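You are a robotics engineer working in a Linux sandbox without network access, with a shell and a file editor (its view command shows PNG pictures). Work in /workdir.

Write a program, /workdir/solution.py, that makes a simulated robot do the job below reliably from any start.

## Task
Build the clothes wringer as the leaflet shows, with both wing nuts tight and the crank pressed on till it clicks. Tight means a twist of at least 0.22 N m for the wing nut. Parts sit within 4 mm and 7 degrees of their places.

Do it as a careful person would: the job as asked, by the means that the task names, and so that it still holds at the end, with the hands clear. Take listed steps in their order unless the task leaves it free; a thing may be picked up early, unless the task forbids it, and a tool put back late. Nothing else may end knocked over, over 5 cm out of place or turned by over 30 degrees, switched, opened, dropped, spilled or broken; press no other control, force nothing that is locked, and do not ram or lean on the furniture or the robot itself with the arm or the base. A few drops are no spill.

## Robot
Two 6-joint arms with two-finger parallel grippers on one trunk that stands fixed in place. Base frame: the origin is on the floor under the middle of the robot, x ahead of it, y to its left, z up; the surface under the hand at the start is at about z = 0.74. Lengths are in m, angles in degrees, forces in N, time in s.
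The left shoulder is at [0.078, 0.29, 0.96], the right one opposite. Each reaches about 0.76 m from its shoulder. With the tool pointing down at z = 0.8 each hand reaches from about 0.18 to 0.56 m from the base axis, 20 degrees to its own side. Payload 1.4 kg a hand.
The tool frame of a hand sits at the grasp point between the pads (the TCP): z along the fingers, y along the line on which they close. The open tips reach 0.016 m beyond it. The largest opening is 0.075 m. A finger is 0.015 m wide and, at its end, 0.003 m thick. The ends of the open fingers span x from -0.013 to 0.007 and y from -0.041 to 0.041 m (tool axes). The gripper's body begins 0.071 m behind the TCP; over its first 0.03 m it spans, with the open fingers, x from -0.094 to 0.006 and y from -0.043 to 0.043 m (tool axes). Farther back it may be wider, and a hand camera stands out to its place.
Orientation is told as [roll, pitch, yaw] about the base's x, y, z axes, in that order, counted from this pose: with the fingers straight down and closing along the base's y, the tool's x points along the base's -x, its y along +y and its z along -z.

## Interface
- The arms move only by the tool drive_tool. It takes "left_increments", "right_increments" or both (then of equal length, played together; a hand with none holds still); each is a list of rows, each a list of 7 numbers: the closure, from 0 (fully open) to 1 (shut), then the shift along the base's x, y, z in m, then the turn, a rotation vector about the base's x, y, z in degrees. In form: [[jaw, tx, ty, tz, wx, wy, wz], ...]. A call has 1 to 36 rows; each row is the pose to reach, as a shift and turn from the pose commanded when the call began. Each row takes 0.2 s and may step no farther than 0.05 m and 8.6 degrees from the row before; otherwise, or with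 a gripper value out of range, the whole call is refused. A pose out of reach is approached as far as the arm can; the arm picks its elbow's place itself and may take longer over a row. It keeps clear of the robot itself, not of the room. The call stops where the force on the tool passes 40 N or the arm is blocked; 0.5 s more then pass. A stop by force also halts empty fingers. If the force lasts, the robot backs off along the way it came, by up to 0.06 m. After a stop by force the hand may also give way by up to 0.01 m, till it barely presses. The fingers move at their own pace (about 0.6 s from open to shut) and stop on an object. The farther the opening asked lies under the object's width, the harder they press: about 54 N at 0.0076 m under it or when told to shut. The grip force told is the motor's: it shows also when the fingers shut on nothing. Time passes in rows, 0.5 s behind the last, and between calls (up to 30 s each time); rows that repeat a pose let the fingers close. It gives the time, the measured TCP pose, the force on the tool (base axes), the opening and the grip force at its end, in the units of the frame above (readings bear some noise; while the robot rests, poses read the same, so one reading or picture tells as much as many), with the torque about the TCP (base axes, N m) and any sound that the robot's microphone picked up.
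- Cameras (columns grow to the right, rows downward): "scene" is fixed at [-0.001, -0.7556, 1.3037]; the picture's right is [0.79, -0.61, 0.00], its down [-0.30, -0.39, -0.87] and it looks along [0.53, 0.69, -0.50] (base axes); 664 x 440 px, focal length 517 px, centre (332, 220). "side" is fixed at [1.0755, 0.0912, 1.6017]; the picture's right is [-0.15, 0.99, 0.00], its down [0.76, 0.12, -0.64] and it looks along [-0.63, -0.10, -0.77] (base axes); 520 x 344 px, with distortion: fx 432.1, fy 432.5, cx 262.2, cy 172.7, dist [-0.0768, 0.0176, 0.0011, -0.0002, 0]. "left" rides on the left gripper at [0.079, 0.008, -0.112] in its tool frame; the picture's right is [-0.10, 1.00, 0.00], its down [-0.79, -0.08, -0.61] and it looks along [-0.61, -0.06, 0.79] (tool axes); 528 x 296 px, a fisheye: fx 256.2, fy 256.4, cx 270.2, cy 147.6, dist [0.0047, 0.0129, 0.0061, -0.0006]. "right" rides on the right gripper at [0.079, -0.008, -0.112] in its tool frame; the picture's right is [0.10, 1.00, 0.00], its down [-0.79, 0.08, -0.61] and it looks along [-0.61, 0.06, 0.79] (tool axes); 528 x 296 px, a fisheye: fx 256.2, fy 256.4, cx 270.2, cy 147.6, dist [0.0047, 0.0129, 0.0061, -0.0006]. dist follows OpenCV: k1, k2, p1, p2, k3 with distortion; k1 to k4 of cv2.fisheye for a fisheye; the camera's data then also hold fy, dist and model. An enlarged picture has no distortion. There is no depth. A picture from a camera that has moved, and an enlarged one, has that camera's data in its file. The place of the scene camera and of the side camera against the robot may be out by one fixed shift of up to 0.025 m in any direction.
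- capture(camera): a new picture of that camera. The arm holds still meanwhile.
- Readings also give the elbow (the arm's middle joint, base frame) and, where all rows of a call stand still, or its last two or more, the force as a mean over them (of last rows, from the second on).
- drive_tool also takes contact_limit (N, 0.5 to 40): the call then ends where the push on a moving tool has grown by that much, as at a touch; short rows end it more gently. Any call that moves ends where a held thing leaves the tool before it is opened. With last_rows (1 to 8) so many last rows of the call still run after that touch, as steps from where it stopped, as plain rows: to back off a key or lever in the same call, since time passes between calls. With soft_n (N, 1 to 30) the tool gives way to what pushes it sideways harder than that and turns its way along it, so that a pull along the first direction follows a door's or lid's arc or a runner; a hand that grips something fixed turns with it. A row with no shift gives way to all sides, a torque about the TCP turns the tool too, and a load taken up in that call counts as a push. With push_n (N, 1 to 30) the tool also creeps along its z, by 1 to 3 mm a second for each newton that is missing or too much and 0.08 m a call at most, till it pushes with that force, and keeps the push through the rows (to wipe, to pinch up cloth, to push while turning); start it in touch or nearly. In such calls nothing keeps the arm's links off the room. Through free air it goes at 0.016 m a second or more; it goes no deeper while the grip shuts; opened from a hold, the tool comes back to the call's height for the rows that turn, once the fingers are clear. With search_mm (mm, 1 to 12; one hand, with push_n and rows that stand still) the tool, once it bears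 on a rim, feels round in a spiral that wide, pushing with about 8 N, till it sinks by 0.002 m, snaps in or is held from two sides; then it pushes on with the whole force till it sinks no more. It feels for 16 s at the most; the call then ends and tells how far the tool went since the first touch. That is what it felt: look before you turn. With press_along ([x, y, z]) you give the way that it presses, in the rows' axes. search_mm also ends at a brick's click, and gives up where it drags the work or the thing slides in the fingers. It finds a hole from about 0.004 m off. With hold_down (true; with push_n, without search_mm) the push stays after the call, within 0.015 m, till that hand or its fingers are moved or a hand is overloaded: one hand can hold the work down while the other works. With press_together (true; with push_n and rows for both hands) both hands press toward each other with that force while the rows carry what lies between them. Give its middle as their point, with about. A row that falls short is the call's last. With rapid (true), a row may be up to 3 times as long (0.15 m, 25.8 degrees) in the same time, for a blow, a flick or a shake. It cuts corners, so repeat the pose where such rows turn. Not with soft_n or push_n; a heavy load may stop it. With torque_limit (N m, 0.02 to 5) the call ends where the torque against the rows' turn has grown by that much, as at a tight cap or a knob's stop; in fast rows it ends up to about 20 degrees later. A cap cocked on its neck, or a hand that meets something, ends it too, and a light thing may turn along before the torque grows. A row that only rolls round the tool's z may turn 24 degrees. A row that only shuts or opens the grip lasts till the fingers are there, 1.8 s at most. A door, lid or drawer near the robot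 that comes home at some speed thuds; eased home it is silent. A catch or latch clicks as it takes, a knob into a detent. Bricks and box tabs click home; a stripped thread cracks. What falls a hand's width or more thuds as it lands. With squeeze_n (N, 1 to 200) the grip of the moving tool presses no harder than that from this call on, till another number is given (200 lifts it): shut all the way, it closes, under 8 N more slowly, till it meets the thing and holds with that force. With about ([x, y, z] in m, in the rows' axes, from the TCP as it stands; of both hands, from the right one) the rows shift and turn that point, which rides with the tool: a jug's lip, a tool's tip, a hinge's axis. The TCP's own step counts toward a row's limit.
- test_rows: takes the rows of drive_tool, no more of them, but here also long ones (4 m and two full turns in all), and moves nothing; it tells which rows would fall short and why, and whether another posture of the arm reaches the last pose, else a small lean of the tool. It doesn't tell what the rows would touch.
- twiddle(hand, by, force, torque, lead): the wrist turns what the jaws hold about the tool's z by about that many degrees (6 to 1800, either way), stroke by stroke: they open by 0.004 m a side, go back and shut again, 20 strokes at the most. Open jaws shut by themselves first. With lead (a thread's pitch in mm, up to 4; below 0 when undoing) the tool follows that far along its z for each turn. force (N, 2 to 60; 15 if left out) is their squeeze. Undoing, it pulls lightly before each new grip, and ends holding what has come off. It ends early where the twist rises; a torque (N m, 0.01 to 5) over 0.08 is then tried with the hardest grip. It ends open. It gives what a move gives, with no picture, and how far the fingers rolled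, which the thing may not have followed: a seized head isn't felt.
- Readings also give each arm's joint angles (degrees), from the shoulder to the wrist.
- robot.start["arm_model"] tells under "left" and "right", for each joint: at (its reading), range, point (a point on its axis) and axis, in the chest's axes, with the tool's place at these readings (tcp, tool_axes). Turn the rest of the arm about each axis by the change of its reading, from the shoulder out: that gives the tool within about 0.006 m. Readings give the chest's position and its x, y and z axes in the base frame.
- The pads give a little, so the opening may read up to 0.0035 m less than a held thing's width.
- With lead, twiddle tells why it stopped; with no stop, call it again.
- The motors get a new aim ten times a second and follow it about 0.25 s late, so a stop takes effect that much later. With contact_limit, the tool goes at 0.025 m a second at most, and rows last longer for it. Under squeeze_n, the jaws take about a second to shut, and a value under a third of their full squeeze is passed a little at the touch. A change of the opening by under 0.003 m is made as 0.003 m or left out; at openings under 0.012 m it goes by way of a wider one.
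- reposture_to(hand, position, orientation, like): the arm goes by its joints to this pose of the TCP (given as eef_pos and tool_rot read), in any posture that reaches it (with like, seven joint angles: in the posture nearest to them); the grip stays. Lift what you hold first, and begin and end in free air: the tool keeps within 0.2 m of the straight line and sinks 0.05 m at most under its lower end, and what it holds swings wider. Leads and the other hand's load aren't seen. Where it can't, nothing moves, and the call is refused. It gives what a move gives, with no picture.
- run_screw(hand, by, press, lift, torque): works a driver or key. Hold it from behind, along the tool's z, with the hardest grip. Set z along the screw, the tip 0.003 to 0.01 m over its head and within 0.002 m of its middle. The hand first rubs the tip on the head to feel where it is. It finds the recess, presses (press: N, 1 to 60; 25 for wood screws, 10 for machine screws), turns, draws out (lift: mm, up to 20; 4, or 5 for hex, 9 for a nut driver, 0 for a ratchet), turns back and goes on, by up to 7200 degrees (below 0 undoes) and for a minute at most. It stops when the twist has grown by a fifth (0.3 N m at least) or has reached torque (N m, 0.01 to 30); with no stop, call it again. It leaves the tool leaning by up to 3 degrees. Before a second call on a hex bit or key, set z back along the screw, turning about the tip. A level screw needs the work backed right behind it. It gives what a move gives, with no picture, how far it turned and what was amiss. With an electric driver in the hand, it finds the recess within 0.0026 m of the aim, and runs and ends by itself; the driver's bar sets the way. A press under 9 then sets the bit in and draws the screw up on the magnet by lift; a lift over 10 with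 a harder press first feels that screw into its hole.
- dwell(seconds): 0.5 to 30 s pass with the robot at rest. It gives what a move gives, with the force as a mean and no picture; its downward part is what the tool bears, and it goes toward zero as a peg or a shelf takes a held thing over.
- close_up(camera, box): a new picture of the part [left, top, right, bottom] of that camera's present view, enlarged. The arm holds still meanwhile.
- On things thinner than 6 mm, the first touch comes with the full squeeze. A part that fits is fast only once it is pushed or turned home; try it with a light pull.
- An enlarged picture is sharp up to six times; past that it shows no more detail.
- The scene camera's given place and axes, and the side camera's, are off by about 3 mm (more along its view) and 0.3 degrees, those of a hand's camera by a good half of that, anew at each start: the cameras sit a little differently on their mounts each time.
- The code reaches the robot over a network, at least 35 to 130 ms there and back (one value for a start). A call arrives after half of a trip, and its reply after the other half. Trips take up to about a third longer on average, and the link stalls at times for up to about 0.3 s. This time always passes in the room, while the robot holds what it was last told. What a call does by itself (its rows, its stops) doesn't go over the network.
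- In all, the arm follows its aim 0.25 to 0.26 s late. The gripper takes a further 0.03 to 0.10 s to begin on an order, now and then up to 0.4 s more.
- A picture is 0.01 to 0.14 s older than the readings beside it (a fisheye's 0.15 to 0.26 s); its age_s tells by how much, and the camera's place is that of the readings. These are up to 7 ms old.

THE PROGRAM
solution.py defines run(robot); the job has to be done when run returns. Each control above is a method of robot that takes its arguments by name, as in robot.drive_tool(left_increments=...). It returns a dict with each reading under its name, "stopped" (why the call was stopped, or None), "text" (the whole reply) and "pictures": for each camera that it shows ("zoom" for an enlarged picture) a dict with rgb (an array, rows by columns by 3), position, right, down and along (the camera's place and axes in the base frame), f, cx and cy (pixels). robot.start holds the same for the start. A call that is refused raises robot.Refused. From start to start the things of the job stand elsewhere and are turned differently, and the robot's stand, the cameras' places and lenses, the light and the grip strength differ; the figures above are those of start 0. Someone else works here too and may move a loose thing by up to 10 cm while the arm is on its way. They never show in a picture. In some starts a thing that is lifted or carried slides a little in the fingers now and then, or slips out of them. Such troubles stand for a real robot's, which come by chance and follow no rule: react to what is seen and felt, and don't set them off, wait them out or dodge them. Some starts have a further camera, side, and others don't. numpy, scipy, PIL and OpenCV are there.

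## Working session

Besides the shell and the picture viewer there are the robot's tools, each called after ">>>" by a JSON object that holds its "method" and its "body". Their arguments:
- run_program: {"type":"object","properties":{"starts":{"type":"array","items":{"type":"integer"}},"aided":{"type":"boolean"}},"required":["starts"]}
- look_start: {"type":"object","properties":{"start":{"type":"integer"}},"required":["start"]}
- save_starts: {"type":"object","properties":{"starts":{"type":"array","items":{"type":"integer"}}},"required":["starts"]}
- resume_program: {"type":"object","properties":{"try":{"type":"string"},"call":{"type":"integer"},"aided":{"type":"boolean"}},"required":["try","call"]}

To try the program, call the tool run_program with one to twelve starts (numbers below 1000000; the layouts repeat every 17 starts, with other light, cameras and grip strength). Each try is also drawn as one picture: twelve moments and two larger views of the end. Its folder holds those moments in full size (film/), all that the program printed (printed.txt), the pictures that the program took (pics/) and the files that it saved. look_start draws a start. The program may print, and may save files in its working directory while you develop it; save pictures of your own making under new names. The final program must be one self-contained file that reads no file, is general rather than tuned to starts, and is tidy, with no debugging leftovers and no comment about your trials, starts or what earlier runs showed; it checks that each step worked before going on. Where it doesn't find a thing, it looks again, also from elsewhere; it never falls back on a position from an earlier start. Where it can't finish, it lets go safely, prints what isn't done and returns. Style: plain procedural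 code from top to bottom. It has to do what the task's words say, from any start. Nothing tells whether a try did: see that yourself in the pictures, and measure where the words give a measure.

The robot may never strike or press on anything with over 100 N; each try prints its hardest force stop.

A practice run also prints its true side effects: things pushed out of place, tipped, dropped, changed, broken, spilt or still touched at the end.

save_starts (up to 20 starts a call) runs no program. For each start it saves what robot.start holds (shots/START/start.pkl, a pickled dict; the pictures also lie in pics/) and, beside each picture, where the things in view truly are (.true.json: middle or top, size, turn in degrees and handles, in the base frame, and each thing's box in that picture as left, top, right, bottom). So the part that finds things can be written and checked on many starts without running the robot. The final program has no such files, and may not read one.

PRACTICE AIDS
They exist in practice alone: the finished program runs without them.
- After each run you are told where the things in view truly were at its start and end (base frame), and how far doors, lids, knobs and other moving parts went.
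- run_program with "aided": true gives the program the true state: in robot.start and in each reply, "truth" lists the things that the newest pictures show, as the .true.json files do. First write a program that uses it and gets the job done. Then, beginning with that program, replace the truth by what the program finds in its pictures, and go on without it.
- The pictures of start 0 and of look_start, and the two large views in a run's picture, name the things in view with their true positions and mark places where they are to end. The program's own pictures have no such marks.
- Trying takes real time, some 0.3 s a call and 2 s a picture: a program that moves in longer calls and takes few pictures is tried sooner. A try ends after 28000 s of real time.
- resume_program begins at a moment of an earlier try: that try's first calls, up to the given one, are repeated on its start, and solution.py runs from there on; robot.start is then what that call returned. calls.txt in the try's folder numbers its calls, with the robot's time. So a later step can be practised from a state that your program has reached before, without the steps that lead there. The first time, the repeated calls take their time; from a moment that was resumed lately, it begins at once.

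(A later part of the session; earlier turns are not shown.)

```bash
cd /workdir; cat src/10_geometry.py src/20_models.py
```

```text
"""Builds the clothes wringer of the leaflet with both arms.

Every part has a solid model. The models are fitted to the edges in the cameras' pictures, which gives the
poses of the parts and, from the frame, the true poses of the hands. Grips are chosen by reach and clearance.
Lengths are in m (the models' drawings in mm), angles in degrees, poses are 4 x 4 matrices in the base frame.
"""
from functools import cache
from types import SimpleNamespace

import cv2
import numpy as np
from scipy.ndimage import minimum_filter1d
from scipy.spatial import ConvexHull
from scipy.spatial.transform import Rotation

MM = 0.001
X, Y, Z = np.eye(3)


# ---------------------------------------------------------------- poses

def pose(position=(0, 0, 0), rotation=np.eye(3)):
    """One pose, or many from many positions or rotations."""
    matrix = np.zeros(np.broadcast_shapes(np.shape(position)[:-1], rotation.shape[:-2]) + (4, 4))
    matrix[..., :3, :3], matrix[..., :3, 3], matrix[..., 3, 3] = rotation, position, 1
    return matrix


def rot(axis, degrees=1.0):
    return Rotation.from_rotvec(np.radians(degrees)[..., None] * np.asarray(axis, float)).as_matrix()


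def turn(axis, degrees=1.0):
    return pose(rotation=rot(axis, degrees))


def inverse(matrix):
    return np.linalg.inv(matrix)


def apply(matrix, points):
    """Carries a point or a list of points by a pose, or a list of points by each of many poses."""
    shift = matrix[:3, 3] if matrix.ndim == 2 else matrix[:, None, :3, 3]
    return np.asarray(points) @ np.swapaxes(matrix[..., :3, :3], -1, -2) + shift


def unit(vectors):
    return vectors / (np.linalg.norm(vectors, axis=-1, keepdims=True) + 1e-12)


def shifted(matrix, shift):
    return pose(shift) @ matrix


def difference(target, start):
    """The shift and the rotation vector (degrees) that lead from start to target, in base axes."""
    spin = Rotation.from_matrix(target[:3, :3] @ start[:3, :3].T).as_rotvec(degrees=True)
    return target[:3, 3] - start[:3, 3], spin


def moved(start, shift, spin):
    return pose(start[..., :3, 3] + shift, rot(spin) @ start[..., :3, :3])


def about(place, motion):
    """A motion given in the axes of a pose, as a motion in the base frame."""
    return place @ motion @ inverse(place)


def gap(first, second):
    shift, spin = difference(first, second)
    return np.linalg.norm(shift), np.linalg.norm(spin)


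def blend(start, target, share):
    shift, spin = difference(target, start)
    return moved(start, share * shift, share * spin)


# ---------------------------------------------------------------- solid models

def prism(outline, low, high, axis=2):
    """Corners of a convex outline drawn out along an axis."""
    return np.array([np.insert(np.array(point, float), axis, end) for point in outline for end in (low, high)])


def block(x, y, z):
    return np.array([(a, b, c) for a in x for b in y for c in z], float)


def lathe(profile, centre=(0, 0), axis=2, sides=20):
    """Corners of a convex turned shape; the profile lists (place along the axis, radius)."""
    angles = np.arange(sides) * 2 * np.pi / sides
    return np.array([np.insert(centre + radius * np.array([np.cos(a), np.sin(a)]), axis, place)
                     for place, radius in profile for a in angles])


def depth_in(planes, points):
    """How far points lie outside a convex solid (negative inside)."""
    return (points @ planes[:, :3].T + planes[:, 3]).max(axis=-1)


def make_model(shapes, spacing=1.5, marks=(), above=-np.inf):
    """A union of convex shapes with points sampled on its edges above a height. Marks add edges but no matter."""
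    hulls = [ConvexHull(shape * MM) for shape in list(shapes) + list(marks)]
    solids = [np.unique(np.round(np.vstack([hull.equations, np.c_[np.eye(3), -hull.max_bound], np.c_[-np.eye(3), hull.min_bound]]), 6), axis=0)
              for hull in hulls[:len(shapes)]]
    rows = []
    for index, hull in enumerate(hulls):
        samples = []
        for face, neighbours in enumerate(hull.neighbors):
            for corner, other in enumerate(neighbours):
                first, second = hull.equations[face, :3], hull.equations[other, :3]
                if other < face or first @ second > 0.9995:
                    continue
                a, b = hull.points[np.delete(hull.simplices[face], corner)]
                length = np.linalg.norm(b - a)
                count = max(1, round(length / (spacing * MM)))
                for share in (np.arange(count) + 0.5) / count:
                    samples.append([*(a + share * (b - a)), *(b - a) / length, *first, *second, length / count])
        samples = np.array(samples)
        points, first, second = samples[:, :3], samples[:, 6:9], samples[:, 9:12]
        sharp = (first * second).sum(1) < 0.85
        covered = np.zeros((3, len(points)), bool)
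        for probe, way in enumerate((first + second, first - second, second - first)):
            for planes in solids[:index] + solids[index + 1:] if index < len(solids) else ():
                covered[probe] |= depth_in(planes, points + 0.3 * MM * unit(way)) < 0
        keep = np.where(sharp, covered.sum(0) % 2 == 0, ~covered[0])
        rows.append(np.column_stack([samples, sharp])[keep])
    rows = np.vstack(rows)
    corners = [hull.points[hull.vertices] for hull in hulls[:len(shapes)]]
    middles = np.array([(c.min(0) + c.max(0)) / 2 for c in corners])
    everything = np.vstack(corners)
    outline = np.vstack([everything, rows[:, :3]])
    outline = outline[np.unique(np.round(outline / (2 * spacing * MM)), axis=0, return_index=True)[1]]
    rows = rows[rows[:, 2] > above * MM]
    return SimpleNamespace(
        points=rows[:, :3], tangents=rows[:, 3:6], first=rows[:, 6:9], second=rows[:, 9:12],
        lengths=rows[:, 12], sharp=rows[:, 13] > 0, solids=solids, middles=middles, outline=outline, pieces=corners, holes=(),
        corners=everything[ConvexHull(everything).vertices], boxes=np.array([(c.min(0), c.max(0)) for c in corners]),
        radii=np.array([np.linalg.norm(c - m, axis=1).max() for c, m in zip(corners, middles)]),
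        centre=(everything.min(0) + everything.max(0)) / 2, size=np.linalg.norm(np.ptp(everything, axis=0)) / 2)


def hidden(model, eye, points):
    """Which of the points the model hides from the eye, all in the model's frame."""
    result = np.zeros(len(points), bool)
    rays = eye - points
    lengths = (rays * rays).sum(1)
    for planes, middle, radius in zip(model.solids, model.middles, model.radii):
        share = np.clip(((middle - points) * rays).sum(1) / lengths, 0, 1)
        near = np.flatnonzero(~result & (((points + share[:, None] * rays - middle) ** 2).sum(1) < radius ** 2))
        if len(near):
            height = points[near] @ planes[:, :3].T + planes[:, 3] + 0.15 * MM
            slope = rays[near] @ planes[:, :3].T + 1e-12
            crossing = -height / slope
            result[near] = np.where(slope < 0, crossing, 0).max(1).clip(0) < np.where(slope > 0, crossing, 1).min(1)
    return result


def screened(bodies, eye, points):
    """Which of the points any of the bodies, a list of (model, pose), hides from the eye."""
    result = np.zeros(len(points), bool)
    for model, place in bodies:
        back = inverse(place)
        result[~result] = hidden(model, apply(back, eye), apply(back, points[~result]))
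    return result


def distances(model, points, cap):
    """How far points lie from the model, up to the cap, all in the model's frame."""
    flat = points.reshape(-1, 3)
    result = np.full(len(flat), cap)
    near = np.arange(len(flat))
    for axis, (low, high) in enumerate(zip(model.boxes[:, 0].min(0), model.boxes[:, 1].max(0))):
        near = near[np.abs(flat[near, axis] - (low + high) / 2) < (high - low) / 2 + cap]
    columns = flat[near].T.copy()
    for planes, (low, high) in zip(model.solids, model.boxes) if len(near) else ():
        inside = near[((columns > low[:, None] - cap) & (columns < high[:, None] + cap)).all(0)]
        if len(inside):
            result[inside] = np.minimum(result[inside], depth_in(planes, flat[inside]))
    return result.reshape(points.shape[:-1])


def clearance(movers, places, obstacles, cap=0.012):
    """The least distance, up to the cap, between the movers at each of their places and the obstacles.

    Movers and obstacles are lists of (model, pose); the movers' poses are relative to the places.
    """
    result = np.full(len(places), cap)
    for model, offset in movers:
        poses = places @ offset
        centres = apply(poses, model.centre[None])[:, 0]
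        for other, place in obstacles:
            local = apply(inverse(place), centres)[:, None]
            apart = np.maximum(other.boxes[:, 0] - local, local - other.boxes[:, 1]).clip(0)
            near = np.flatnonzero((np.linalg.norm(apart, axis=2).min(1) < model.size + cap) & (result > -2 * MM))
            for some in np.array_split(near, len(near) // 300 + 1) if len(near) else ():
                relative = inverse(place) @ poses[some]
                ours = distances(other, apply(relative, model.outline), cap).min(1)
                theirs = distances(model, apply(inverse(relative), other.outline), cap).min(1)
                result[some] = np.minimum.reduce([result[some], ours, theirs])
    return result


# ---------------------------------------------------------------- the parts, drawn in mm

def rounded(xs, ys, radius):
    """The outline of a rectangle with rounded corners."""
    corners = ((xs[1] - radius, ys[1] - radius), (xs[0] + radius, ys[1] - radius),
               (xs[0] + radius, ys[0] + radius), (xs[1] - radius, ys[0] + radius))
    return np.array([(x + radius * np.cos(angle), y + radius * np.sin(angle)) for quarter, (x, y) in enumerate(corners)
                     for angle in (quarter + np.linspace(0, 1, 5)) * np.pi / 2])


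def frame_model():
    """Origin under the middle of the base, x away from the robot, the rollers along y."""
    shapes = [block((-74.2, 74.2), (-149.5, 149.5), (1, 11.6))]
    for side in (1, -1):
        cheek = (side * 117.2, side * 134.7)
        shapes.append(prism([(-65.5, 11.6), (65.5, 11.6), (27.4, 69.3), (-27.4, 69.3)], *cheek, axis=1))
        shapes.append(block((side * 53, side * 56), (-60.5, 60.5), (11.6, 15.6)))
        shapes.append(block((-29, 29), (side * 103, side * 106), (11.6, 15.6)))
        for way in (1, -1):
            shapes.append(block((way * 14.35, way * 27), cheek, (69.3, 184.7)))
            shapes.append(prism([(way * 27, 66.3), (way * 27, 96.9), (way * 74.8, 96.9), (way * 74.8, 89.3)], *cheek, axis=1))
            shapes.append(lathe([(96.9, 2.9), (108.5, 2.9), (111.5, 1.8)], (way * 56.5, side * 126), sides=14))
            stud = [(184.7, 2.9), (205, 2.9), (205.8, 2.3)] if side != way else [(184.7, 2.9), (193.3, 2.9), (196.3, 1.8)]
            shapes.append(lathe(stud, (way * 20.7, side * 126), sides=14))
    return make_model(shapes)


def bearing_model(height, groove_above, groove_below, extra=()):
    """Origin under the middle, the shaft's grooves along y."""
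    arc = np.linspace(0, np.pi, 9)
    xs, cuts = np.r_[-12.1, -6.8 * np.cos(arc), 12.1], np.r_[0, 6.8 * np.sin(arc), 0]
    shapes = [prism([(xs[k], z) for k in (n, n + 1) for z in (groove_below * cuts[k], height - groove_above * cuts[k])],
                    -13.5, 13.5, axis=1) for n in range(len(xs) - 1)]
    shapes += [block((a * 12.1, a * 18.9), (b * 9.8, b * 13.5), (0, height)) for a in (1, -1) for b in (1, -1)]
    return make_model(shapes + list(extra), 1.0)


def roller_model(with_crank_end):
    """Origin in the middle, the axis along y, the crank's end at -y."""
    shapes = [lathe([(-110, 19.5), (-107.5, 22), (107.5, 22), (110, 19.5)], axis=1, sides=28),
              lathe([(-152.7 if with_crank_end else -142, 6.1), (142, 6.1)], axis=1)]
    if with_crank_end:
        shapes.append(lathe([(-170, 3.5), (-167.6, 4.65), (-152.7, 4.65)], axis=1))
    return make_model(shapes)


def plank_model(width, thickness, holes):
    """Origin under the middle, the length along y."""
    marks = [lathe([(thickness - 0.1, 3.7), (thickness, 3.7)], (x, y), sides=16) for x in holes for y in (126, -126)]
    model = make_model([block((-width / 2, width / 2), (-140, 140), (0, thickness))], marks=marks)
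    model.holes = block(holes, (126, -126), (thickness,)) * MM
    return model


def pan_model():
    """Origin under the middle, the length along y. Of its edges only the rim is sharp enough to be looked for."""
    ring = rounded((-50, 50), (-100, 100), 8)
    inner = ring * (49.2 / 50, 99.2 / 100)
    walls = [prism([ring[k - 1], ring[k], inner[k], inner[k - 1]], 1, 22) for k in range(len(ring))]
    return make_model(walls + [prism(ring, 0, 1)], 2.5, above=20)


def spring_model(spin):
    """Origin under the middle, the axis along z. Its edges are those of the wire; a core hides the far side."""
    def normal(turns, around):
        angle = 2 * np.pi * turns + np.radians(spin)
        return np.column_stack([np.cos(angle) * np.cos(around), np.sin(angle) * np.cos(around), np.sin(around)])

    def surface(turns, around):
        height = np.interp(turns, (0, 0.72, 6.28, 7), (1.1, 1.2, 29.4, 29.5))
        return MM * (7.1 * normal(turns, 0 * around) + np.outer(height, Z) + 1.2 * normal(turns, around))

    rows = []
    for arounds, along, across, length in ((np.arange(12) / 2, 0, 0.25, 1.2), (np.arange(-2, 3) / 2, 1 / 72, 0, 1.2)):
        turns, around = (grid.ravel() for grid in np.meshgrid(np.arange(0, 7, 1 / 36), arounds * np.pi / 3))
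        step = along, across * np.pi / 3
        points = surface(turns, around)
        rows.append(np.column_stack([points, unit(surface(turns + step[1] / 100, around + step[0]) - points),
                                     normal(turns - step[0], around - step[1]), normal(turns + step[0], around + step[1]),
                                     np.full(len(points), length * MM)]))
    rows = np.vstack(rows)
    model = make_model([lathe([(0, 8.3), (30.6, 8.3)])], 1.0)
    model.points, model.tangents, model.first, model.second = np.split(rows[:, :12], 4, axis=1)
    model.lengths, model.sharp = rows[:, 12], np.zeros(len(rows), bool)
    model.solids = make_model([lathe([(2.5, 5.6), (28, 5.6)])]).solids
    return model


def nut_model():
    """Origin under the hub, the axis along z, the wings along x."""
    wing = [(6.4, 2.3), (17.5, 9.2), (17.8, 12), (17.7, 19), (15.5, 20.9), (11.2, 20.5), (5.9, 9.8)]
    shapes = [prism([(way * x, z) for x, z in wing], -2, 2, axis=1) for way in (1, -1)]
    return make_model(shapes + [lathe([(0, 7.8), (11, 7.8)], sides=24)], 0.7, [lathe([(-0.05, 3.3), (11.05, 3.3)], sides=16)])


def crank_model():
    """Origin at the bottom of the socket, which opens toward +y; the arm hangs along -z."""
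    plate = prism(rounded((-10.5, 10.5), (-61.5, 10.5), 5.2), -5.7, 0, axis=1)
    hub = lathe([(0, 10.7), (18.3, 10.7)], axis=1)
    handle = lathe([(-5.7, 6.3), (-15.9, 10.6), (-55.6, 10.6), (-61.5, 8)], (0, -54.5), axis=1)
    return make_model([plate, hub, handle], 1.0, [lathe([(18.2, 6.2), (18.3, 6.2)], axis=1)])


def finger_model(side):
    """In tool axes, with the pad's face at y = 0."""
    sections = [(16, 6.5, -0.3, 0, 1.9), (4, 6.8, -10.6, 0, 4.3), (-10, 7.2, -23.7, 0.6, 6.3),
                (-25, 7.6, -37, 1.4, 11.1), (-40, 8, -48.2, 2.2, 17.2), (-52, 8.4, -69.1, 2.8, 22.1),
                (-62, 8.6, -93.7, 3.3, 22.5), (-71, 8.6, -93.7, 3.3, 22.5)]
    rings = [block((front, back), (side * inner, side * outer), (z,)) for z, front, back, inner, outer in sections]
    return make_model([np.vstack(pair) for pair in zip(rings, rings[1:])], 1.2)


def hand_model():
    """The gripper behind its fingers, in tool axes."""
    return make_model([block((-92, 7), (-44, 44), (-88, -65)), lathe([(-195, 30), (-88, 30)], (-44, 0), sides=10),
                       block((-100, -70), (-17, 17), (-122, -88))], 2.5)


def camera_model():
    """A hand's camera on its stalk, in tool axes."""
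    return make_model([block((-16, 70), (-12, 12), (-126, -114)),
                       prism([(63, -121), (83, -105.5), (98, -125), (78, -140.5)], -21, 21, axis=1)], 2.5)


def stand_model():
    """The robot's platform, its mast and the feet of its arms in the base frame, with the berth that the arms give them."""
    feet = [lathe([(865, 62), (1030, 58)], (65, y), sides=8) for y in (300, -300)]
    return make_model([block((-100, 168), (-470, 470), (770, 865)), block((-100, 10), (-50, 50), (865, 1500)), *feet], 8)


FRAME = frame_model()
FINGERS = {side: finger_model(side) for side in (1, -1)}
HAND = hand_model()
CAMERA = camera_model()
STAND = stand_model()
WRIST = make_model([block((-40, 38), (-38, 38), (-38, 110)), block((-104, -40), (-36, 36), (25, 112))], 5)
FOREARM = make_model([block((-85, 42), (-42, 42), (-35, 225))], 6)
LEAFLET = make_model([prism([(115, 0), (265, 290), (400, 290), (400, 0)], -290, 290, axis=1)], 12)
COILS = [spring_model(spin) for spin in range(0, 360, 30)]
WEIGHTS = {'grey roller': 5.4, 'cream roller': 5.0, 'bridge': 1.3, 'feed board': 0.8, 'drip pan': 1.0, 'crank': 0.8}
MODELS = {
    'drip pan': pan_model(),
    'bottom bearing': bearing_model(20, 1, 0),
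    'tall bearing': bearing_model(45, 1, 1),
    'pinned bearing': bearing_model(18, 0, 1, [lathe([(18, 5), (28.8, 5), (32, 3.6)])]),
    'grey roller': roller_model(True),
    'cream roller': roller_model(False),
    'spring': COILS[0],
    'bridge': plank_model(56, 12, (20.7, -20.7)),
    'feed board': plank_model(46, 10, (0,)),
    'wing nut': nut_model(),
    'crank': crank_model(),
    'parts board': make_model([block((-60, 60), (-166, 166), (0, 8))], 2.5),
}
```

```bash
cd /workdir; cat src/30_vision.py src/40_arms.py
```

```text
# ---------------------------------------------------------------- fitting models to pictures

def make_view(picture):
    axes = np.column_stack([picture['right'], picture['down'], picture['along']])
    tones = cv2.GaussianBlur(np.log(picture['rgb'].astype(np.float32) + 25), (0, 0), 0.7)
    return SimpleNamespace(rgb=picture['rgb'], tones=tones, f=picture['f'], cx=picture['cx'], cy=picture['cy'],
                           pose=pose(picture['position'], Rotation.from_matrix(axes).as_matrix()),
                           screens=[], responses={})


def project(view, points):
    local = apply(inverse(view.pose), points)
    return local[..., :2] / np.maximum(local[..., 2:], 0.01) * view.f + (view.cx - 0.5, view.cy - 0.5)


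def in_picture(view, pixels, border=4):
    return ((pixels > border) & (pixels < np.array(view.rgb.shape[1::-1]) - 1 - border)).all(-1)


def visible_edges(view, model, place, screens=(), most=500, anywhere=False):
    """Indices of the model's edge samples that the view shows; with anywhere, if nothing else were in the way."""
    eye = apply(inverse(place), view.pose[:3, 3])
    rays = unit(eye - model.points)
    first, second = (rays * model.first).sum(1), (rays * model.second).sum(1)
    shown = np.where(model.sharp, np.maximum(first, second) > 0, first * second < 0)
    shown &= np.abs((rays * model.tangents).sum(1)) < 0.97
    index = np.flatnonzero(shown)
    if not anywhere:
        index = index[in_picture(view, project(view, apply(place, model.points[index])))]
    index = index[::len(index) // (2 * most) + 1]
    index = index[~hidden(model, eye, model.points[index])]
    if not anywhere:
        index = index[~screened(list(screens) + view.screens, view.pose[:3, 3], apply(place, model.points[index]))]
    return index


def edge_pixels(view, points, tangents):
    """Where edge samples lie in the picture, and the edges' normals there."""
    pixels = project(view, points)
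    ways = unit(project(view, points + 0.1 * MM * tangents) - pixels)
    return pixels, ways[..., ::-1] * (1, -1)


def edge_slopes(view, points, normals, pivot):
    """How many pixels edge samples move along their normals for a shift of the pivot and a turn about it."""
    local = apply(inverse(view.pose), points)
    pull = np.column_stack([normals, -(normals * local[:, :2]).sum(1) / local[:, 2]])
    pull = pull * view.f / local[:, 2:] @ view.pose[:3, :3].T
    return np.hstack([pull, np.cross(points - pivot, pull)])


def edge_candidates(view, pixels, normals, reach):
    """The edges that cross each sample's normal: their offsets in pixels and their strengths from 0 to 1."""
    across = np.arange(-reach - 2, reach + 3)[None, :, None, None] * normals[:, None, None]
    along = np.arange(-4, 5, 2)[None, None, :, None] * (normals[:, ::-1] * (1, -1))[:, None, None]
    grid = (pixels[:, None, None] + across + along).astype(np.float32).reshape(len(pixels), -1, 2)
    strips = cv2.remap(view.tones, grid, None, cv2.INTER_LINEAR, borderMode=cv2.BORDER_REPLICATE)
    strips = strips.reshape(len(pixels), -1, 5, 3)
    steps = strips[:, 2:] - strips[:, :-2]
    mean = steps.mean(2)
    slope = np.sqrt((mean ** 2).mean(2))
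    scatter = np.sqrt(((steps - mean[:, :, None]) ** 2).mean((2, 3)))
    before, here, after = slope[:, :-2], slope[:, 1:-1], slope[:, 2:]
    offsets = np.arange(-reach, reach + 1) + ((after - before) / (4 * here - 2 * before - 2 * after + 1e-9)).clip(-1, 1)
    strengths = here ** 2 / (here ** 2 + 0.035 ** 2 + 2 * scatter[:, 1:-1] ** 2)
    return offsets, strengths * ((here >= before) & (here > after))


def refine(views, bodies, pivot, slack, reaches=(12, 5, 3), screens=()):
    """Moves rigidly joined bodies, a list of (model, pose), until their edges meet the pictures' edges.

    The slack is the 6 x 6 spread of the shift of the pivot and of the turn about it (radians) that is
    believed possible. Returns the motion, the share of the edges that were met and the information gained.
    """
    belief = np.linalg.inv(slack)
    total, information, met, seen = np.zeros(6), belief, 0.0, 0.0
    motion = np.eye(4)
    for reach in reaches:
        slopes, offsets, strengths, weights = [], [], [], []
        placed = [(model, motion @ place) for model, place in bodies]
        for view in views:
            for number, (model, place) in enumerate(placed):
                index = visible_edges(view, model, place, list(screens) + placed[:number] + placed[number + 1:])
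                if len(index) < 3:
                    continue
                points = apply(place, model.points[index])
                pixels, normals = edge_pixels(view, points, model.tangents[index] @ place[:3, :3].T)
                slopes.append(edge_slopes(view, points, normals, pivot + total[:3]))
                found = edge_candidates(view, pixels, normals, reach)
                offsets.append(found[0])
                strengths.append(found[1])
                weights.append((model.lengths[index] * view.f / apply(inverse(view.pose), points)[:, 2] / 8).clip(0, 1))
        if not slopes:
            return SimpleNamespace(motion=motion, score=0.0, count=0.0, information=0 * belief)
        slopes, offsets, strengths, weights = map(np.concatenate, (slopes, offsets, strengths, weights))
        step = np.zeros(6)
        for width in np.geomspace(max(reach / 2, 1.2), max(reach / 6, 1.0), 7):
            misses = offsets - (slopes @ step)[:, None]
            likely = strengths * np.exp(-0.5 * (misses / width) ** 2)
            trust = weights * likely.sum(1) / (likely.sum(1) + 0.25) / (2 * width) ** 2
            miss = (likely * misses).sum(1) / (likely.sum(1) + 1e-9)
            information = slopes.T * trust @ slopes + belief
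            step += np.linalg.solve(information, slopes.T @ (trust * miss) - belief @ (total + step))
        misses = offsets - (slopes @ step)[:, None]
        met, seen = weights @ (strengths * np.exp(-0.5 * (misses / 1.5) ** 2)).max(1), weights.sum()
        motion = moved(pose(pivot + total[:3]), step[:3], np.degrees(step[3:])) @ pose(-pivot - total[:3]) @ motion
        total += step
    return SimpleNamespace(motion=motion, score=met / seen, count=seen, information=information - belief)


def spread_of(shift, degrees, axes=np.eye(3)):
    """A 6 x 6 spread from the uncertainties along and about three axes."""
    result = np.zeros((6, 6))
    result[:3, :3] = axes * (np.ones(3) * shift) ** 2 @ axes.T
    result[3:, 3:] = axes * np.radians(np.ones(3) * degrees) ** 2 @ axes.T
    return result


def responses(view, shrink):
    """Maps of how clear an edge is near each pixel, for eight directions, on a smaller picture."""
    if shrink not in view.responses:
        small = cv2.resize(view.tones, None, fx=1 / shrink, fy=1 / shrink, interpolation=cv2.INTER_AREA)
        dx, dy = cv2.Sobel(small, cv2.CV_32F, 1, 0) / 4, cv2.Sobel(small, cv2.CV_32F, 0, 1) / 4
        xx, xy, yy = (dx * dx).mean(2), (dx * dy).mean(2), (dy * dy).mean(2)
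        power = xx + yy
        clear = power / (power + 0.06 ** 2 + 0.7 * cv2.GaussianBlur(power, (0, 0), 2.5))
        maps = []
        for angle in np.arange(8) * np.pi / 8:
            c, s = np.cos(angle), np.sin(angle)
            agree = (c * c * xx + 2 * c * s * xy + s * s * yy) / (power + 1e-9)
            layer = cv2.dilate((clear * agree ** 4).astype(np.float32), np.ones((2, 2)))
            maps.append(cv2.GaussianBlur(layer, (0, 0), 0.8))
        view.responses[shrink] = np.array(maps)
    return view.responses[shrink]


def slide_scores(view, points, tangents, reach, shrink):
    """How well edge samples fit for each shift across the picture of up to reach small pixels."""
    pixels, normals = edge_pixels(view, points, tangents)
    maps = responses(view, shrink)
    ways = np.round(np.arctan2(normals[:, 1], normals[:, 0]) * 8 / np.pi).astype(int) % 8
    cells = np.round((pixels + 0.5) / shrink).astype(int)
    steps = np.arange(-reach, reach + 1)
    rows = (cells[:, 1, None] + steps).clip(0, maps.shape[1] - 1)
    columns = (cells[:, 0, None] + steps).clip(0, maps.shape[2] - 1)
    return maps[ways[:, None, None], rows[:, :, None], columns[:, None, :]].mean(0)


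def best_shifts(scores, count):
    """The highest separate peaks of a map of slide_scores, as (score, shift in small pixels)."""
    rows, columns = np.nonzero(scores >= cv2.dilate(scores, np.ones((5, 5))))
    order = np.argsort(-scores[rows, columns])[:count]
    return [(scores[rows[k], columns[k]], np.array([columns[k], rows[k]]) - len(scores) // 2) for k in order]


def sideways(view, point, pixels):
    """The shift, square to the view, that moves a point by so many pixels."""
    return view.pose[:3, :2] @ pixels * apply(inverse(view.pose), point)[2] / view.f


def either_way(span, step):
    count = round(min(span / step, 4))
    return np.linspace(-span, span, 2 * count + 1) if count else [0]


def register(view, body, pivot, slack, screens=(), tries=3):
    """Like refine for one body in one view, where it may lie as far off as the slack allows.

    It tries out shifts across the picture together with the two other motions that warp the body's image most.
    """
    model, place = body
    index = visible_edges(view, model, place, screens)
    if len(index) < 10:
        return SimpleNamespace(motion=np.eye(4), score=0.0, count=0.0, information=0 * slack)
    index = index[::len(index) // 250 + 1]
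    points, tangents = apply(place, model.points[index]), model.tangents[index] @ place[:3, :3].T
    across, sight = view.pose[:3, :2], unit(pivot - view.pose[:3, 3])
    depth = max(0.05, apply(inverse(view.pose), pivot)[2])
    reach = min(120, 2 * np.sqrt(np.trace(across.T @ slack[:3, :3] @ across)) * view.f / depth)
    shrink = int(np.clip(reach / 20, 2, 4))
    others = np.column_stack([np.r_[sight, 0, 0, 0], np.eye(6)[:, 3:]])
    others = others @ np.linalg.cholesky(others.T @ slack @ others)
    normals = edge_pixels(view, points, tangents)[1]
    warps = edge_slopes(view, points, normals, pivot) @ others
    _, sizes, modes = np.linalg.svd(warps - normals @ np.linalg.lstsq(normals, warps, rcond=0.05)[0], full_matrices=False)
    steps = 1.5 * shrink * np.sqrt(len(points)) / sizes
    guesses = []
    for first in either_way(1.8, steps[0]):
        for second in either_way(1.5, steps[1]):
            twist = others @ (first * modes[0] + second * modes[1])
            start = moved(pose(pivot), twist[:3], np.degrees(twist[3:])) @ pose(-pivot)
            scores = slide_scores(view, apply(start, points), tangents @ start[:3, :3].T, int(reach / shrink) + 1, shrink)
            guesses += [(score, shifted(start, sideways(view, pivot, shift * shrink))) for score, shift in best_shifts(scores, tries)]
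    fits = []
    for _, guess in sorted(guesses, key=lambda entry: -entry[0])[:tries]:
        fit = refine([view], [(model, guess @ place)], apply(guess, pivot), slack, (5 * shrink, 3 * shrink, 4, 3), screens)
        fit.motion = fit.motion @ guess
        fits.append(fit)
    return max(fits, key=lambda fit: fit.score)


# ---------------------------------------------------------------- the arms and what is known of the cell

cell = SimpleNamespace()

OPENING = 0.075
TOOL_DOWN = np.diag([-1.0, 1.0, -1.0])
LINKS = ((0, 0, 0), (0.02, 0, 0), (0, 0, 0.264), (0, 0, 0.2524), (0, 0, 0.0738), (0, 0, 0.1665))
AXES = (Z, Y, Y, Y, -X, Z)
TCP_ASIDE = 0.044
JOINT_LOW = np.array([-120, -85, 4, -74, -82, -118])
JOINT_HIGH = np.array([120, 115, 158, 101, 82, 118])
LAG = np.array([0.28, 0.75, 0.45, 0.25, 0.48, 0.38])
PLAY = 0.15
STIFFNESS = np.radians([70, 65, 45, 20, 10, 12])
MIDDLING = np.array([0, 25, 80, 45, 0, 0])


def link_poses(arm, joints):
    """The poses of the arm's foot and its six links, for one posture or many; the last is the tool's."""
    poses = [pose(arm.foot + 0 * joints[..., :3])]
    for link, axis, angle in zip(LINKS, AXES, joints.T):
        poses.append(poses[-1] @ pose(link, rot(axis, angle)))
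    return poses[:-1] + [poses[-1] @ pose(TCP_ASIDE * X)]


def tool_at(arm, joints):
    return link_poses(arm, joints)[-1]


def joints_for(arm, tools):
    """The joint angles for one or many tool poses; out of reach, the elbow's angle is negative."""
    x, z = tools[..., :3, 0], tools[..., :3, 2]
    centre = tools[..., :3, 3] - TCP_ASIDE * x - LINKS[5][2] * z - arm.foot
    heading = np.arctan2(centre[..., 1], centre[..., 0])
    out = np.stack([np.cos(heading), np.sin(heading), 0 * heading], -1)
    swing = np.arcsin((z * np.cross(Z, out)).sum(-1).clip(-1, 1))
    pitch = np.arctan2((z * out).sum(-1), z[..., 2]) % (2 * np.pi)
    reach = (centre * out).sum(-1) - LINKS[1][0] - LINKS[4][2] * np.sin(pitch)
    height = centre[..., 2] - LINKS[4][2] * np.cos(pitch)
    upper, fore = LINKS[2][2], LINKS[3][2]
    bend = (reach ** 2 + height ** 2 - upper ** 2 - fore ** 2) / (2 * upper * fore)
    elbow = np.where(bend < 1, np.arccos(bend.clip(-1, 1)), 1 - bend)
    shoulder = np.arctan2(reach, height) - np.arctan2(fore * np.sin(elbow), upper + fore * np.cos(elbow))
    unrolled = np.cos(pitch)[..., None] * out - np.sin(pitch)[..., None] * Z
    roll = np.arctan2((x * np.cross(z, unrolled)).sum(-1), (x * unrolled).sum(-1))
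    return np.degrees(np.stack([heading, shoulder, elbow, pitch - shoulder - elbow, swing, roll], -1))


def leeway(joints):
    """Degrees to the nearest joint limit; near a stretched elbow they count less."""
    room = np.minimum(joints - JOINT_LOW, JOINT_HIGH - joints)
    return np.minimum(room.min(-1), (joints[..., 2] - 14) / 2)


def tool_pose(position, tilt=0, yaw=0, roll=0):
    """A tool pose that points down, rolled about itself, tilted away from the robot and then turned."""
    return pose(position, rot(Z, yaw) @ rot(Y, -tilt) @ rot(Z, roll) @ TOOL_DOWN)


def take_readings(reply):
    cell.sounds += reply['text'].partition('heard:')[2].partition('\n')[0]
    for arm in cell.arms:
        angles = Rotation.from_euler('xyz', reply[arm.name + '_tool_rot'], degrees=True)
        arm.reading = pose(reply[arm.name + '_eef_pos'], angles.as_matrix() @ TOOL_DOWN)
        arm.joints = joints_for(arm, arm.reading)
        arm.width = reply[arm.name + '_gripper_width']
        arm.force = np.array(reply[arm.name + '_wrist_force'])
        arm.torque = np.array(reply[arm.name + '_torque'])


def other_arm(arm):
    return cell.arms[arm is cell.arms[0]]


# The motors' readings miss the true poses. A Kalman filter learns a small twist of every link of both arms
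# from the pictures. It also holds the errors of the frame's pose and of the subject, the part in work.

ARM_ERRORS = 59
FRAME_ERRORS = slice(2 * ARM_ERRORS, 2 * ARM_ERRORS + 6)
SUBJECT_ERRORS = slice(2 * ARM_ERRORS + 6, 2 * ARM_ERRORS + 12)
LOCAL_DOUBT = np.r_[[1.2 * MM] * 3, [np.radians(0.25)] * 3]


def arm_doubts():
    """The sizes expected of the links' twists, of the joints' sag and play and of what these leave unexplained."""
    twists = [np.r_[[2 * MM] * 3, np.radians((0.5 if link < 4 else 1.5) + 1.5 * np.abs(axis))]
              for link, axis in enumerate((0 * Z, *AXES))]
    return np.r_[np.concatenate(twists), np.radians([0.2, 0.2, 0.5, 0.5, 0.5] + [PLAY] * 6), LOCAL_DOUBT]


def carried(place, point):
    """Turns a twist in the axes of a pose into the shift of a point and the turn, in base axes."""
    axes = place[..., :3, :3]
    return np.block([[axes, np.cross(axes, (point - place[..., :3, 3])[..., None], axis=-2)], [0 * axes, axes]])


def error_effects(arm, joints, point):
    """How each of the arm's errors shifts a point that rides with the tool, and turns the tool."""
    links = link_poses(arm, joints)
    effects = [carried(link, point) for link in links]
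    origins = np.array([link[..., :3, 3] for link in links])
    hinges = np.stack([effect[..., 3:] @ axis for effect, axis in zip(effects[1:], AXES)], -1)
    masses = ((1.4, origins[2:4].mean(0)), (1.0, origins[3:5].mean(0)), (1.2, origins[5:].mean(0)))
    for joint in range(1, 6):
        load = sum(mass * np.cross(centre - origins[joint + 1], -9.8 * Z) for mass, centre in masses[min(joint - 1, 2):])
        effects.append(hinges[..., [joint]] * (load * hinges[..., 3:, joint]).sum(-1)[..., None, None])
    return np.concatenate(effects + [hinges * arm.play, carried(pose(origins[6]), point)], -1)


def true_pose(arm, reading=None):
    reading = arm.reading if reading is None else reading
    error = error_effects(arm, joints_for(arm, reading), reading[..., :3, 3]) @ cell.errors[arm.errors]
    return moved(reading, error[..., :3], np.degrees(error[..., 3:]))


def reading_for(arm, true):
    reading = true
    for _ in range(4):
        reading = moved(reading, *difference(true, true_pose(arm, reading)))
    return reading


def postures_for(arm, trues):
    """The joint angles for many true poses, roughly: the arm's errors are taken for mere offsets of its joints."""
    return joints_for(arm, trues) + MIDDLING - joints_for(arm, true_pose(arm, tool_at(arm, MIDDLING)))


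def age_errors():
    """The unexplained part of an arm's error fades as the arm leaves the posture where it was seen."""
    for arm in cell.arms:
        kept = np.exp(-np.linalg.norm(arm.joints - arm.seen_joints) / 100 - 0.02)
        local = np.arange(arm.errors.stop - 6, arm.errors.stop)
        cell.errors[local] *= kept
        cell.doubt[local] *= kept
        cell.doubt[:, local] *= kept
        cell.doubt[local, local] += (1 - kept ** 2) * LOCAL_DOUBT ** 2
        arm.seen_joints = arm.joints


def set_doubt(errors, spread):
    cell.doubt[errors] = cell.doubt[:, errors] = 0
    cell.doubt[errors, errors] = spread


def make_thing(kind, place, holder=None):
    """A part's pose is kept relative to its holder: an arm, the frame, or none for a loose part.

    Borne is the weight (N) with which it hangs on a hand.
    """
    return SimpleNamespace(kind=kind, model=FRAME if kind == 'frame' else MODELS[kind], pose=place, holder=holder,
                           borne=0.0, spins=np.zeros(len(COILS)))


def place_of(thing):
    if thing.holder is None:
        return thing.pose
    return (cell.frame.pose if thing.holder is cell.frame else true_pose(thing.holder)) @ thing.pose


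def hand_over(thing, holder):
    """Keeps the thing where it is, but relative to another holder."""
    place = place_of(thing)
    thing.pose, thing.holder = np.eye(4), holder
    thing.pose = inverse(place_of(thing)) @ place


def held_by(holder):
    return [thing for thing in cell.things if thing.holder is holder]


def bodies_of(things):
    return [(thing.model, place_of(thing)) for thing in things]


def gripper(width):
    return [(FINGERS[side], pose(side * width / 2 * Y)) for side in (1, -1)] + [(HAND, np.eye(4)), (CAMERA, np.eye(4))]


def arm_bodies(arm, tool=None, width=None):
    """The gripper, the wrist and the forearm, as they are or as they would be at a true pose."""
    links = link_poses(arm, arm.joints if tool is None else postures_for(arm, tool))
    tool, width = (true_pose(arm), arm.width) if tool is None else (tool, width)
    return [(model, tool @ offset) for model, offset in gripper(width)] + [(WRIST, links[4]), (FOREARM, links[3])]


def set_up(robot):
    cell.robot = robot
    cell.arms = [SimpleNamespace(name=name, side=side, foot=np.array([0.06, 0.3 * side, 0]) + robot.start['chest position'],
                                 errors=slice(number * ARM_ERRORS, (number + 1) * ARM_ERRORS), sag=np.zeros(6),
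                                 play=np.zeros(6), thrusts=[], tried=[])
                 for number, (name, side) in enumerate((('left', 1), ('right', -1)))]
    cell.sounds = ''
    take_readings(robot.start)
    for arm in cell.arms:
        arm.lens = robot.start['pictures'][arm.name]
        arm.mount = inverse(arm.reading) @ make_view(arm.lens).pose
        arm.command = arm.sent = arm.reading
        arm.opening, arm.seen_joints = min(arm.width, OPENING), arm.joints
    cell.doubt = np.diag(np.r_[arm_doubts(), arm_doubts(), np.zeros(12)] ** 2)
    cell.errors = np.zeros(len(cell.doubt))
    cell.frame, cell.subject, cell.things, cell.fixtures = None, None, [], [(STAND, np.eye(4))]
    cell.table = 0.74
```

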